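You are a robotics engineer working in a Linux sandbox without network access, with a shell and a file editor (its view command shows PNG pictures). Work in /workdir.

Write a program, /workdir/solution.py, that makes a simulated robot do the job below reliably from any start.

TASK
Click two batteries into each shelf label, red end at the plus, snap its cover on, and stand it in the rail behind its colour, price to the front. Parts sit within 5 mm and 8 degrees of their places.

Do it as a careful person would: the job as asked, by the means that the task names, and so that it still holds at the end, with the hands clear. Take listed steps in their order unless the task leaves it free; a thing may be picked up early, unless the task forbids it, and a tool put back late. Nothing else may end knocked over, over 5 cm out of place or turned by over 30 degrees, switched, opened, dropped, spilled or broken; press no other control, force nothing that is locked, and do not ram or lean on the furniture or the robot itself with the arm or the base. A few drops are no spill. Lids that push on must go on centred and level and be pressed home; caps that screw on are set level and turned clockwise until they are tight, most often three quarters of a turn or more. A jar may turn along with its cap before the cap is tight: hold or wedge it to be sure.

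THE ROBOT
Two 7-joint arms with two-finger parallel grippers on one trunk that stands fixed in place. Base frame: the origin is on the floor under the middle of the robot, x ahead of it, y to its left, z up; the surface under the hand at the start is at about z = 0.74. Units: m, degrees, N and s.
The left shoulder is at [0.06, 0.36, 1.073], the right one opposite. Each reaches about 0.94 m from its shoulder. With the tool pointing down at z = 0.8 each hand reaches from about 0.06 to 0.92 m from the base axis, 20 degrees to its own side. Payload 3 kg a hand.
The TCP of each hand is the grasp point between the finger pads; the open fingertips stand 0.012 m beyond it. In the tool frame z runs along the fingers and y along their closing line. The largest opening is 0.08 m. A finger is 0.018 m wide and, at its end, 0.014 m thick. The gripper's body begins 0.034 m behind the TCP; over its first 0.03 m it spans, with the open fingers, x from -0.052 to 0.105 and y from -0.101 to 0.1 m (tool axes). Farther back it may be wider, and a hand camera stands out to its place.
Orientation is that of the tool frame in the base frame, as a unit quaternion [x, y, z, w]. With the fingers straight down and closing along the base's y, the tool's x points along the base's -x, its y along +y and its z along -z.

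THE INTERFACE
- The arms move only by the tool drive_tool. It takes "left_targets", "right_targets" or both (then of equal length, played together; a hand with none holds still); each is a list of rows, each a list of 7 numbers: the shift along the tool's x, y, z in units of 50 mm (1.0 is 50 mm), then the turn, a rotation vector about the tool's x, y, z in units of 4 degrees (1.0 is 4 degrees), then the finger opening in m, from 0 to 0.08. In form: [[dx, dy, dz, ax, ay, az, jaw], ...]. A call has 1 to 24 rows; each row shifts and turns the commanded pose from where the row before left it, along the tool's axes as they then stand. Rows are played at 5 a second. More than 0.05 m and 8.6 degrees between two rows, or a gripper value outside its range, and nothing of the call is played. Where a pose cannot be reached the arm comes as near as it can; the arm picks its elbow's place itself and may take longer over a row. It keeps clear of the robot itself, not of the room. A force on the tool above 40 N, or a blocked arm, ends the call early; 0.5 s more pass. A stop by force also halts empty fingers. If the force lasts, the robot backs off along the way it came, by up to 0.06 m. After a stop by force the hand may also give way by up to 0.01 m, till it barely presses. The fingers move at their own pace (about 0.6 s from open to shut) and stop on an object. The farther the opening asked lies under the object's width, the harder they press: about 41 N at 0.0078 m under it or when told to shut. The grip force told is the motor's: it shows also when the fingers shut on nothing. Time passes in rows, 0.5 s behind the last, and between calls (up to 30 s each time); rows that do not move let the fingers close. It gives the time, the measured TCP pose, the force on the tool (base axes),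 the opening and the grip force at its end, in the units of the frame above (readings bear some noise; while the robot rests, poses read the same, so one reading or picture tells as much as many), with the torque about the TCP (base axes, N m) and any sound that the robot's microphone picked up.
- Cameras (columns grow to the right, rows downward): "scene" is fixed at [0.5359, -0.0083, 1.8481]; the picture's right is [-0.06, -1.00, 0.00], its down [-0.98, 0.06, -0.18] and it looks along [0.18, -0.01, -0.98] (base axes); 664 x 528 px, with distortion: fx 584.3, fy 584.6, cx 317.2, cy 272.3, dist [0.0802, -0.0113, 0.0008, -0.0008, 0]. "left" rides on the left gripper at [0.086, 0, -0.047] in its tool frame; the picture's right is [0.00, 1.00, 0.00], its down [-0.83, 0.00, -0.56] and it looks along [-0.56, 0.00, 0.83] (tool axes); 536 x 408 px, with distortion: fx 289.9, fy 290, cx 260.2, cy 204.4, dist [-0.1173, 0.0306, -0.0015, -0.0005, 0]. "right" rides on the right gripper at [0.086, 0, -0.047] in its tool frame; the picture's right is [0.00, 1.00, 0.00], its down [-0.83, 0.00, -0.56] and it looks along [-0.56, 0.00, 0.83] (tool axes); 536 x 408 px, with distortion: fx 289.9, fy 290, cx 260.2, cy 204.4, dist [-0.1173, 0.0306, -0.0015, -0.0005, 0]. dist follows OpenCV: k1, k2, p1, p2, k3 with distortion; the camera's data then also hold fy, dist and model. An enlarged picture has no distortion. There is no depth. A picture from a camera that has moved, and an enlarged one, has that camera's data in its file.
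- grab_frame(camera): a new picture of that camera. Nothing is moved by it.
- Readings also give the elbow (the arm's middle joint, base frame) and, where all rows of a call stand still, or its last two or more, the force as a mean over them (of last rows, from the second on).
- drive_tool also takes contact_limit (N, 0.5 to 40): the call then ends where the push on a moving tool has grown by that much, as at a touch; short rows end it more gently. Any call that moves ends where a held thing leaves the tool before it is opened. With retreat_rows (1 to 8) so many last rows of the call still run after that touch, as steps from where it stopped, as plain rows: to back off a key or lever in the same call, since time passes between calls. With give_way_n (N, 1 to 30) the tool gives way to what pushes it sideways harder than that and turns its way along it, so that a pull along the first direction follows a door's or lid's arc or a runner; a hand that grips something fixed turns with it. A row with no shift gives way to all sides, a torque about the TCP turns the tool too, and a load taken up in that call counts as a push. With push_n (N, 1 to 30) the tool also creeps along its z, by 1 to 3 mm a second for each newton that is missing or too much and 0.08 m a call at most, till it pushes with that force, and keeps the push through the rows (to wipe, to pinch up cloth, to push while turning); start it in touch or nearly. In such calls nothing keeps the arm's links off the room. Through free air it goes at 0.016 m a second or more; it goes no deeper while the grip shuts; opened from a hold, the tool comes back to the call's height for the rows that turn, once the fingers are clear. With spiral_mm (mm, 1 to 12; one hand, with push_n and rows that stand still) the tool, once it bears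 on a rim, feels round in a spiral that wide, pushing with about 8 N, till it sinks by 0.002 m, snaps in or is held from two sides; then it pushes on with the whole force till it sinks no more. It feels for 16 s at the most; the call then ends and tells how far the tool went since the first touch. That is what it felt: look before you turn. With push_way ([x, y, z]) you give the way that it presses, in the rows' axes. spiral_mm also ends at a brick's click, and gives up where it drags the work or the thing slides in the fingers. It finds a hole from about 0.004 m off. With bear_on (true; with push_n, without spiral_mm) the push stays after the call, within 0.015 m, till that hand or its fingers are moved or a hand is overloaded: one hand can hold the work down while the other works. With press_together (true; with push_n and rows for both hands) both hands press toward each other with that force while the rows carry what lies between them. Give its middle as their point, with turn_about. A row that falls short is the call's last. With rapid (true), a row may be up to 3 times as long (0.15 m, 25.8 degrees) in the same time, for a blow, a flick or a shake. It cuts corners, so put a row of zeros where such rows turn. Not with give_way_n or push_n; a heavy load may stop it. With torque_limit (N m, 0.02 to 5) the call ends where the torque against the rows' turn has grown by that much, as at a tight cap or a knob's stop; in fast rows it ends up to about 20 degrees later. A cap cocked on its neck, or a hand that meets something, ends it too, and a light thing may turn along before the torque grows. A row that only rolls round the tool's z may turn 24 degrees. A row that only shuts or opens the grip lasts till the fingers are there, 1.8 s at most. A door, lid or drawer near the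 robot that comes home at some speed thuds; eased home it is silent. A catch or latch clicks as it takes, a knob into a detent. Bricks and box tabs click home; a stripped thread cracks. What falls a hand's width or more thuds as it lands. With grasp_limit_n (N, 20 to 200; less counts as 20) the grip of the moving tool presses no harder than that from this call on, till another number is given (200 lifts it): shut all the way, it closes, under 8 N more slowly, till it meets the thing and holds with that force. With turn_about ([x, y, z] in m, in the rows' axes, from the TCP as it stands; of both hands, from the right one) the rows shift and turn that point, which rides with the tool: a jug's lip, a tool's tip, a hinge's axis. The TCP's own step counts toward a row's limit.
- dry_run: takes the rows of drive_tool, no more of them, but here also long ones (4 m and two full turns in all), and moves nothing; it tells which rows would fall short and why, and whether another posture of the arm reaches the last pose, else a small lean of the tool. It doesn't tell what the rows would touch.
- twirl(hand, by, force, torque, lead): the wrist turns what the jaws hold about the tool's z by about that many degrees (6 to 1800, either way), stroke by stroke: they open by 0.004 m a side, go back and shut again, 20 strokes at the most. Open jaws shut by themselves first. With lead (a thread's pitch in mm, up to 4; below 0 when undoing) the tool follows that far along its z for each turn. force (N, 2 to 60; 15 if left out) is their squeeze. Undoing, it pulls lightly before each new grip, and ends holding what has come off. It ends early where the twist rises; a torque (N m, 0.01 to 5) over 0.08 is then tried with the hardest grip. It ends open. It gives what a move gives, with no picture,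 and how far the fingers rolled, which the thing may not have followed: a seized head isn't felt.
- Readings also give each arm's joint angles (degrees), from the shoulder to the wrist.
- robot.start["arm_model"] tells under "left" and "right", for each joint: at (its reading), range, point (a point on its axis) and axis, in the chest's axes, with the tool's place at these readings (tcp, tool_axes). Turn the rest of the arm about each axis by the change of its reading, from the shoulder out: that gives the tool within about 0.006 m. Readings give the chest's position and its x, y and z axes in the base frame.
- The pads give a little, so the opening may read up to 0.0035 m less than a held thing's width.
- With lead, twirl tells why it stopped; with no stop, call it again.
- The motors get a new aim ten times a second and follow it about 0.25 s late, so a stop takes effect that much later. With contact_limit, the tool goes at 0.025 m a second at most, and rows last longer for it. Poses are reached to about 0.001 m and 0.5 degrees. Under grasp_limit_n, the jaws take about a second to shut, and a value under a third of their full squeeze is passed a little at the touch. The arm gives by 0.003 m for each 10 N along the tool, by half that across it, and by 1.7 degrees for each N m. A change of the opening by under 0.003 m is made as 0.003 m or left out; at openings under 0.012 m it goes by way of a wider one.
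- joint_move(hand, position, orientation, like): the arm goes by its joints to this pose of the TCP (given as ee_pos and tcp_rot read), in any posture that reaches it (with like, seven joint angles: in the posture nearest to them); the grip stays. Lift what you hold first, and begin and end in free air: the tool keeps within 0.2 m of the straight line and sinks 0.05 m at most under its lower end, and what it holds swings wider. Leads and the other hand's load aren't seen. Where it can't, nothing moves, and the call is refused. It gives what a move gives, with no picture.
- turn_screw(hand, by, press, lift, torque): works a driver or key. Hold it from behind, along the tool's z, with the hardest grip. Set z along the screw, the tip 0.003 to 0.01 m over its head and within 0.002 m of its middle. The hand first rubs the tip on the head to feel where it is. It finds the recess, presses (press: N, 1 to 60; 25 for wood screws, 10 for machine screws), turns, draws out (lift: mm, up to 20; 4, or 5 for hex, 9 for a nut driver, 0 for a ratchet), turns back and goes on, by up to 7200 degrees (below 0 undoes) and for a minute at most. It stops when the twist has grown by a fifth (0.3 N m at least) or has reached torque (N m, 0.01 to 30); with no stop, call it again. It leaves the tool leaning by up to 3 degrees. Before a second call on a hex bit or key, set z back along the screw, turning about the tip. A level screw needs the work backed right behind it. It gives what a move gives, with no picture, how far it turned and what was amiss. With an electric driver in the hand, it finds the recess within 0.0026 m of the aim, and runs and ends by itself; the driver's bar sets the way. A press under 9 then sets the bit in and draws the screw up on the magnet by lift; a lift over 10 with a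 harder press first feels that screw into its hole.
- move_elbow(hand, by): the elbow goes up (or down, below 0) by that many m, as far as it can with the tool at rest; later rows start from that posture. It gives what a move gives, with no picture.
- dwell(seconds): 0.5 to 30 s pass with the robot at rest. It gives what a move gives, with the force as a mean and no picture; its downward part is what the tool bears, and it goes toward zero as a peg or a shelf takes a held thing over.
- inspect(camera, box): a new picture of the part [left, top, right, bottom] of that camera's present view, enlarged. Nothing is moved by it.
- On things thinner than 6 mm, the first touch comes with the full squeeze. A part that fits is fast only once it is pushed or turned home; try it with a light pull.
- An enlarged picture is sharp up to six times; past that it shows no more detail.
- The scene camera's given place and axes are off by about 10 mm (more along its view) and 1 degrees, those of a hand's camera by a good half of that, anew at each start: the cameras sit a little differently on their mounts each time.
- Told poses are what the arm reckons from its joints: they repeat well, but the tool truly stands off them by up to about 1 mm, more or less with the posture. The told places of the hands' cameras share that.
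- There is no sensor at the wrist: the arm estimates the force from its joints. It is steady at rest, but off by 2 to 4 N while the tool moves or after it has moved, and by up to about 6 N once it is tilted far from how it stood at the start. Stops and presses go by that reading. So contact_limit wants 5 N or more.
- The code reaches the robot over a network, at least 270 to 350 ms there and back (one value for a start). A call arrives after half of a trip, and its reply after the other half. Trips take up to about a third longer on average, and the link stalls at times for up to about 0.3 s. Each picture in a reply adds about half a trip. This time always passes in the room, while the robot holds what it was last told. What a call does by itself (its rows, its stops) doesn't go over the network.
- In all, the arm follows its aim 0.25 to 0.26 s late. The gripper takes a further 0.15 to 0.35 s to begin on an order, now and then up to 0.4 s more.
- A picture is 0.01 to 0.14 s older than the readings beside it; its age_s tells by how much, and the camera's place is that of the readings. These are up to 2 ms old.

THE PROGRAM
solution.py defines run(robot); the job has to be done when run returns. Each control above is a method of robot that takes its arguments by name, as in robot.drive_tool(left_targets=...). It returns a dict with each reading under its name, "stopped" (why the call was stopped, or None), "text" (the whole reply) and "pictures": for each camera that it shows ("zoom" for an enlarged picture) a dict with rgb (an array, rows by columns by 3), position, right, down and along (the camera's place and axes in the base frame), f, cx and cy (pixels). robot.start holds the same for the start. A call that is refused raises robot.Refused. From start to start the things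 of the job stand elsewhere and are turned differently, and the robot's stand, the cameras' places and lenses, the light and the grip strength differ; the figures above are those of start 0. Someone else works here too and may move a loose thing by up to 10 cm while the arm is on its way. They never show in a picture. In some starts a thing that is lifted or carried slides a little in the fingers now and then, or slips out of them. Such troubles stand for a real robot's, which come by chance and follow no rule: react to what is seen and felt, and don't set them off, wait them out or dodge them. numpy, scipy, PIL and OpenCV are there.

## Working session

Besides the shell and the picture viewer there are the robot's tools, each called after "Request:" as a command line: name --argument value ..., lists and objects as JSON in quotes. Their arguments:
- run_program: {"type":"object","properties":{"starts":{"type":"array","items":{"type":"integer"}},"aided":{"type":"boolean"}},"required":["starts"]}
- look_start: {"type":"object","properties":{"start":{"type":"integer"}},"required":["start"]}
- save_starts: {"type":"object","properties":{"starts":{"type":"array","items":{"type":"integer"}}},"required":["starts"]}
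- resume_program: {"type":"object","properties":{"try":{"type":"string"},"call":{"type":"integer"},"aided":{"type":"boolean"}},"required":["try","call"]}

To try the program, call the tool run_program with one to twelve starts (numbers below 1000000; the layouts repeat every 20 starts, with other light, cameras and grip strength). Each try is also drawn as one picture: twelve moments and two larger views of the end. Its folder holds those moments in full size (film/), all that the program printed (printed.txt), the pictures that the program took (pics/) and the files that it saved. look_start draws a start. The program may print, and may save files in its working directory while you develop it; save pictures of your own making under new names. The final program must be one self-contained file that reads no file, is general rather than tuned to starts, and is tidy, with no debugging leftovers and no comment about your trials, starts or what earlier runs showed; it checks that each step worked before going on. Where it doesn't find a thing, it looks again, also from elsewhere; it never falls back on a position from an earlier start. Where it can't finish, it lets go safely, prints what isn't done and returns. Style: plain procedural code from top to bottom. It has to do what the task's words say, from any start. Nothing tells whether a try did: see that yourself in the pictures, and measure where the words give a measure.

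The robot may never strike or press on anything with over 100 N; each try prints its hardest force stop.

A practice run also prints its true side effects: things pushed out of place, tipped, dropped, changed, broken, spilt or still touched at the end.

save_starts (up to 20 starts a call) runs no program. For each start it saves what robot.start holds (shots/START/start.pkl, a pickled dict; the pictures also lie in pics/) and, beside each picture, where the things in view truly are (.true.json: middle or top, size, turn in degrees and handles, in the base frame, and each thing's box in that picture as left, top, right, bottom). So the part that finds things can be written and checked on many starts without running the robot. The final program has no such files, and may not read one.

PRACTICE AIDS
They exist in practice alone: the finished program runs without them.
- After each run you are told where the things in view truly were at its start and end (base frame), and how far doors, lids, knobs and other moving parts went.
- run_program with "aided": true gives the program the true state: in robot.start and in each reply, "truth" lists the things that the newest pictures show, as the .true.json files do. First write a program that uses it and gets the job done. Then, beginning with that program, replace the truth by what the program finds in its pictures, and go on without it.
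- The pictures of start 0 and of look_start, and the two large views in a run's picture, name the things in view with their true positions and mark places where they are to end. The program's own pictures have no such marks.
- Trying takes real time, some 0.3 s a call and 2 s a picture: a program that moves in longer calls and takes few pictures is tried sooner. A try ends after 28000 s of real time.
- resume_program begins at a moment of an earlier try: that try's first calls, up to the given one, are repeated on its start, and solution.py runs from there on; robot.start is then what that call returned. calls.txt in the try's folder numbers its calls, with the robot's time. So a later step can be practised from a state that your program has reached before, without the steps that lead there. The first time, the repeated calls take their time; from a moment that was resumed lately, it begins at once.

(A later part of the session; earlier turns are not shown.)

View /workdir/m1.png

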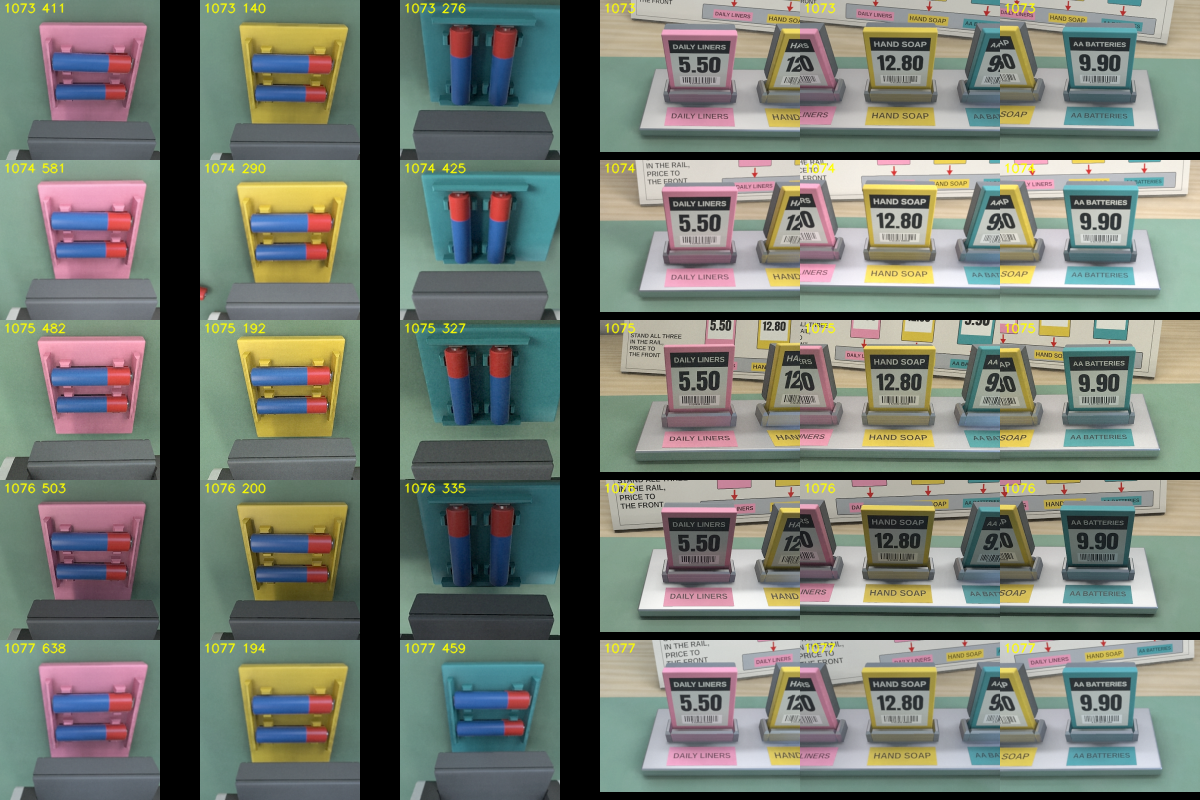

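View /workdir/m2.png

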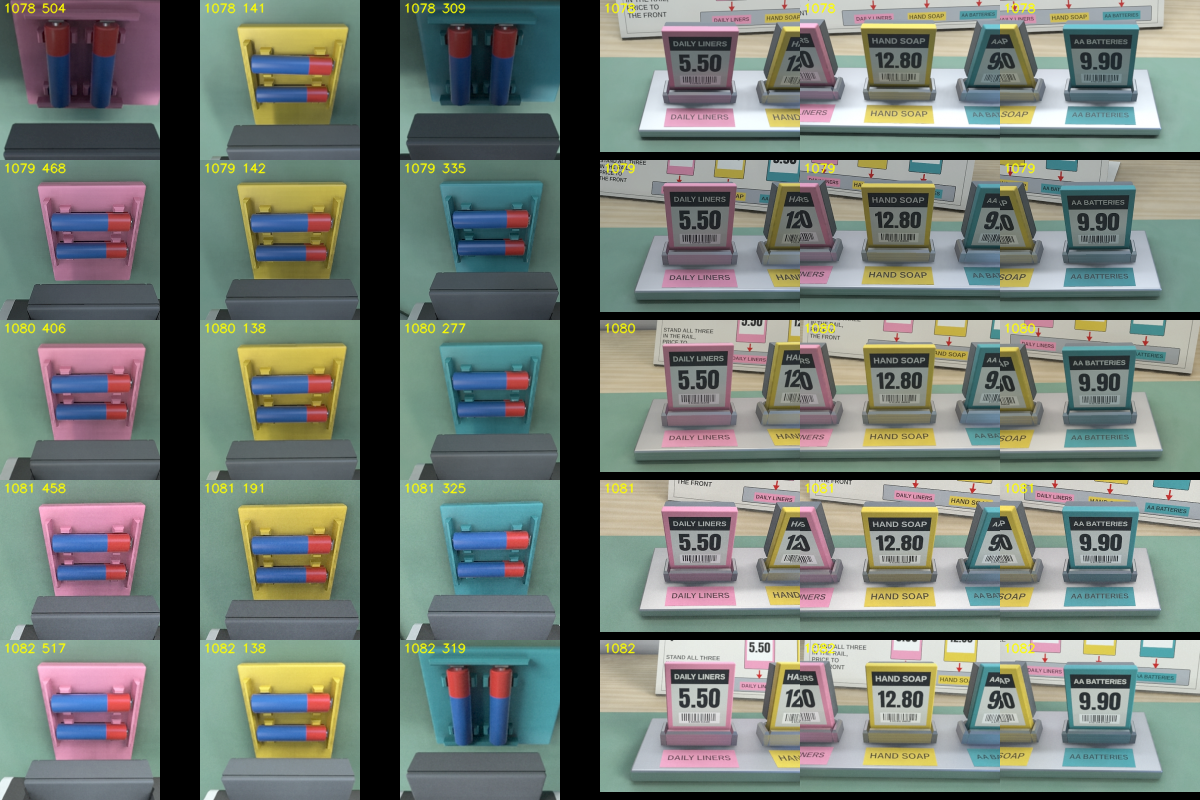

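```bash
cd /workdir; ls runs/075_start1082; head -c 1200 runs/075_start1082/calls.txt; echo; grep -c '' runs/075_start1082/calls.txt; grep -il 'click' runs/075_start1082/*.txt; grep -n '#' solution.py | head -40; grep -n -E 'open\(|truth|pickle|imwrite|import ' solution.py
```

```text
calls.txt
film
film.png
pics
printed.txt
solution.py
1 0.6 s grab_frame
2 1.4 s grab_frame
3 2.0 s grab_frame
4 5.4 s drive_tool
5 6.5 s joint_move
6 8.8 s drive_tool
7 9.2 s grab_frame
8 11.9 s drive_tool
9 12.2 s grab_frame
10 15.6 s drive_tool
11 18.7 s drive_tool
12 19.0 s grab_frame
13 21.8 s drive_tool
14 22.1 s grab_frame
15 35.6 s drive_tool
16 35.9 s inspect
17 38.7 s drive_tool
18 39.0 s inspect
19 41.5 s drive_tool
20 41.9 s inspect
21 44.8 s drive_tool
22 45.2 s inspect
23 49.6 s drive_tool
24 50.0 s inspect
25 56.1 s drive_tool
26 56.5 s inspect
27 72.9 s drive_tool
28 74.0 s joint_move
29 77.3 s drive_tool
30 77.7 s inspect
31 80.4 s drive_tool
32 80.7 s inspect
33 83.2 s drive_tool
34 83.6 s inspect
35 86.7 s drive_tool
36 87.0 s inspect
37 91.4 s drive_tool
38 91.7 s inspect
39 97.8 s drive_tool
40 98.1 s inspect
41 124.3 s drive_tool
42 124.7 s inspect
43 126.3 s drive_tool
44 127.9 s drive_tool
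45 129.4 s drive_tool
46 130.4 s drive_tool
47 132.1 s drive_tool
48 133.6 s drive_tool
49 137.4 s drive_tool
50 137.8 s inspect
51 139.3 s drive_tool
52 141.0 s drive_tool
53 142.5 s drive_tool
54 143.8 s drive_tool
55 145.2 s drive_tool
56 146.7 s drive_tool
57 149.9 s drive_tool
58 150.2 s inspect
59 152.1 s drive_tool
60 
552
22:# A label's frame lies in the middle of its price face: x runs to the bare
23:# tongue, y to the plus marks and z out of the battery side.
31:RED_FROM = 0.0092         # from the middle of a battery to its red end
32:BATTERY_REST = 0.0058     # a battery lies this far over its seat before it clicks
33:COVER_REST = 0.0015       # the same for a cover
34:CRADLE_AXIS = 0.0132      # heights over the board
37:POCKET_X = 0.026          # from the middle of a tag to the middle of its pocket
40:LEAFLET_GAP = 0.035       # the leaflet stands at least this far behind the board
41:TABLE_TOP = 0.74          # a first guess
42:ARM_LENGTH = 0.715        # from the shoulder to the wrist, with the elbow almost straight
43:FINGERTIP = 0.012         # from the TCP to the end of the fingers
44:WIDEST = 0.08             # opening of the fingers
45:GAPE = 0.008              # the fingers open this much wider than what they take
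46:RELEASE = 0.005           # and this much to let it go
47:SQUEEZE = 20              # newtons; the cover's walls are thin
48:SURE = 0.8                # the share of a model's edges that leaves no doubt,
49:FOUND = 0.65              # that has to show from close by,
50:GLIMPSED = 0.55           # and that is worth a closer look
51:ROUNDS = 24               # how often the scene is looked at anew before giving up
65:S = Record()              # the robot, its hands and what is known of the scene
68:# ------------------------------------------------------------------ geometry
178:# -------------------------------------------------------------------- models
179:# A model has boxes, which hide things, and points along its edges. An edge
180:# point shows when its "front" face looks at the camera and its "back" face
181:# looks away; its tone then lies on the inner side of the edge only.
262:    end = BATTERY_LENGTH / 2 - 0.0005     # the ends are chamfered
306:# -------------------------------------------------------------------- vision
319:    glare = ramp(peak, 180, 250)          # brightly lit colours are paler
326:    lilac = band(300, 40, 0.0) * ramp(-greenness, 0.04, 0.06) * ramp(peak, 130, 160)    # pink under a sheen
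329:                        band(63, 12, 0.28) * ramp(peak, 100, 140))      # under a sheen it is as pale as wood
333:    slate *= ramp(peak / brightest, 0.6, 0.8)                           # a cover's top, not its shaded side
424:    # The edge lies where the colour is halfway between those of its two sides.
515:# -------------------------------------------------------------------- motion
576:                note(S.robot.dwell(seconds=1))      # if the load has slipped, the fingers close in this time
651:    if hand.joints[3] < 25:       # an elbow that has bent the wrong way cannot draw the hand in
664:# --------------------------------------------------------------------- scene
665:# A thing has a pose, a model, the ways it usually lies ("rests"), the ways it
666:# may lie on something else ("perches"), how far it can be turned either way,
667:# and the ways to take it ("grasps").
859:    rest = nearest_rest(thing, pose if eye[2] < ground + 0.2 else guess)     # heights show only from close by
10:from contextlib import suppress
11:from itertools import permutations, product
13:import cv2
14:import numpy as np
15:from numpy.linalg import inv, norm
16:from scipy.optimize import least_squares
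17:from scipy.spatial.transform import Rotation
```

View /workdir/runs/075_start1078/film.png

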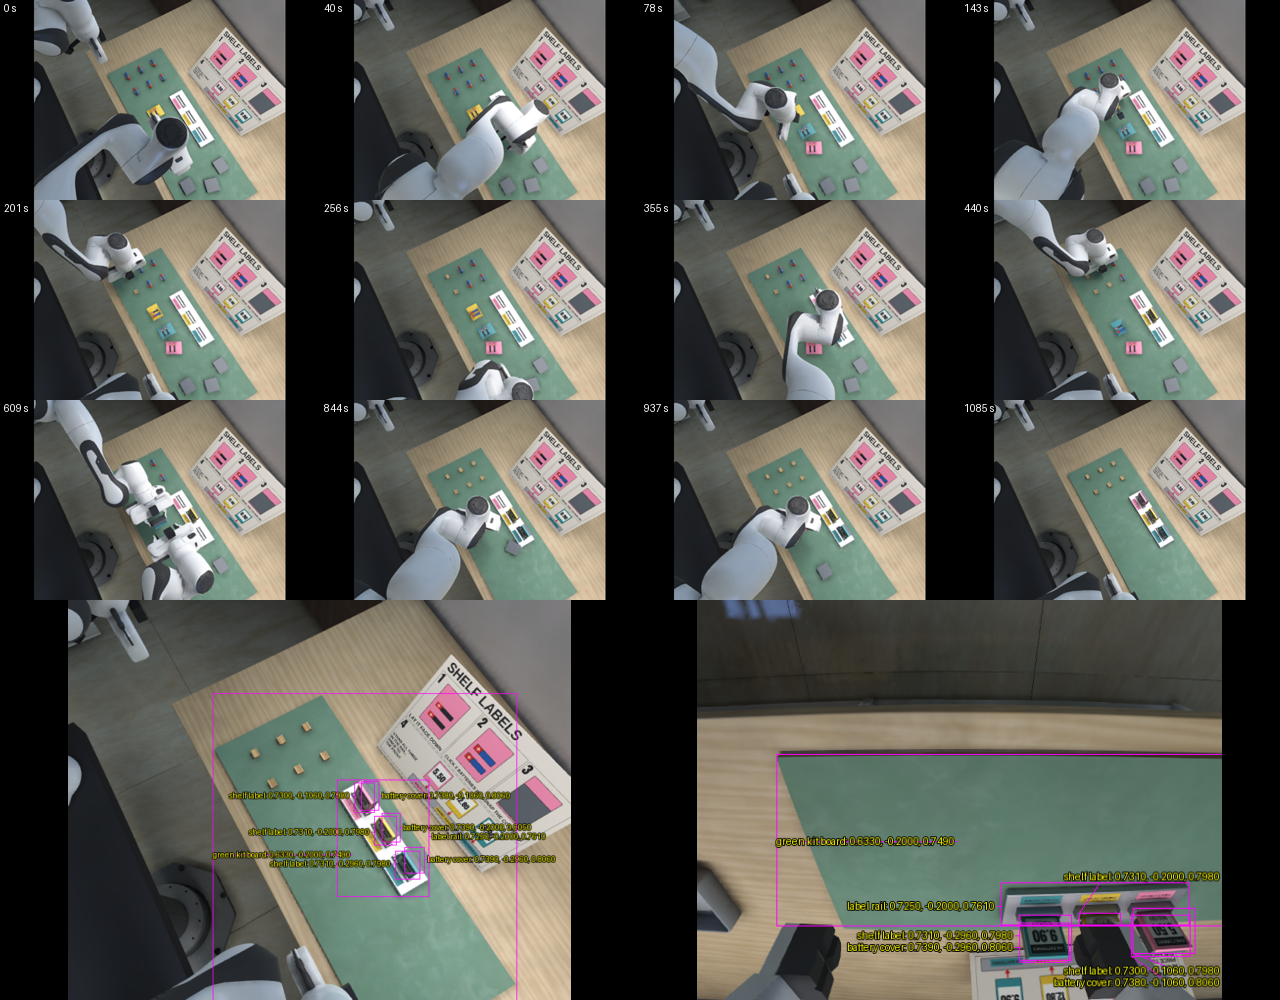

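```bash
cd /workdir; cat runs/074_*/printed.txt runs/075_*/printed.txt | grep slipped | sed -E 's/.*(battery|cover|label).*/\1/' | sort | uniq -c; grep -l slipped runs/074_*/printed.txt runs/075_*/printed.txt | wc -l; grep -l 'Not done' runs/074_*/printed.txt runs/075_*/printed.txt | wc -l; md5sum solution.py runs/074_start1063/solution.py runs/075_start1082/solution.py
```

```text
      9 battery
      4 cover
     11 label
13
0
66f135aa40932a99c47f0eed0faffd94  solution.py
66f135aa40932a99c47f0eed0faffd94  runs/074_start1063/solution.py
66f135aa40932a99c47f0eed0faffd94  runs/075_start1082/solution.py
```

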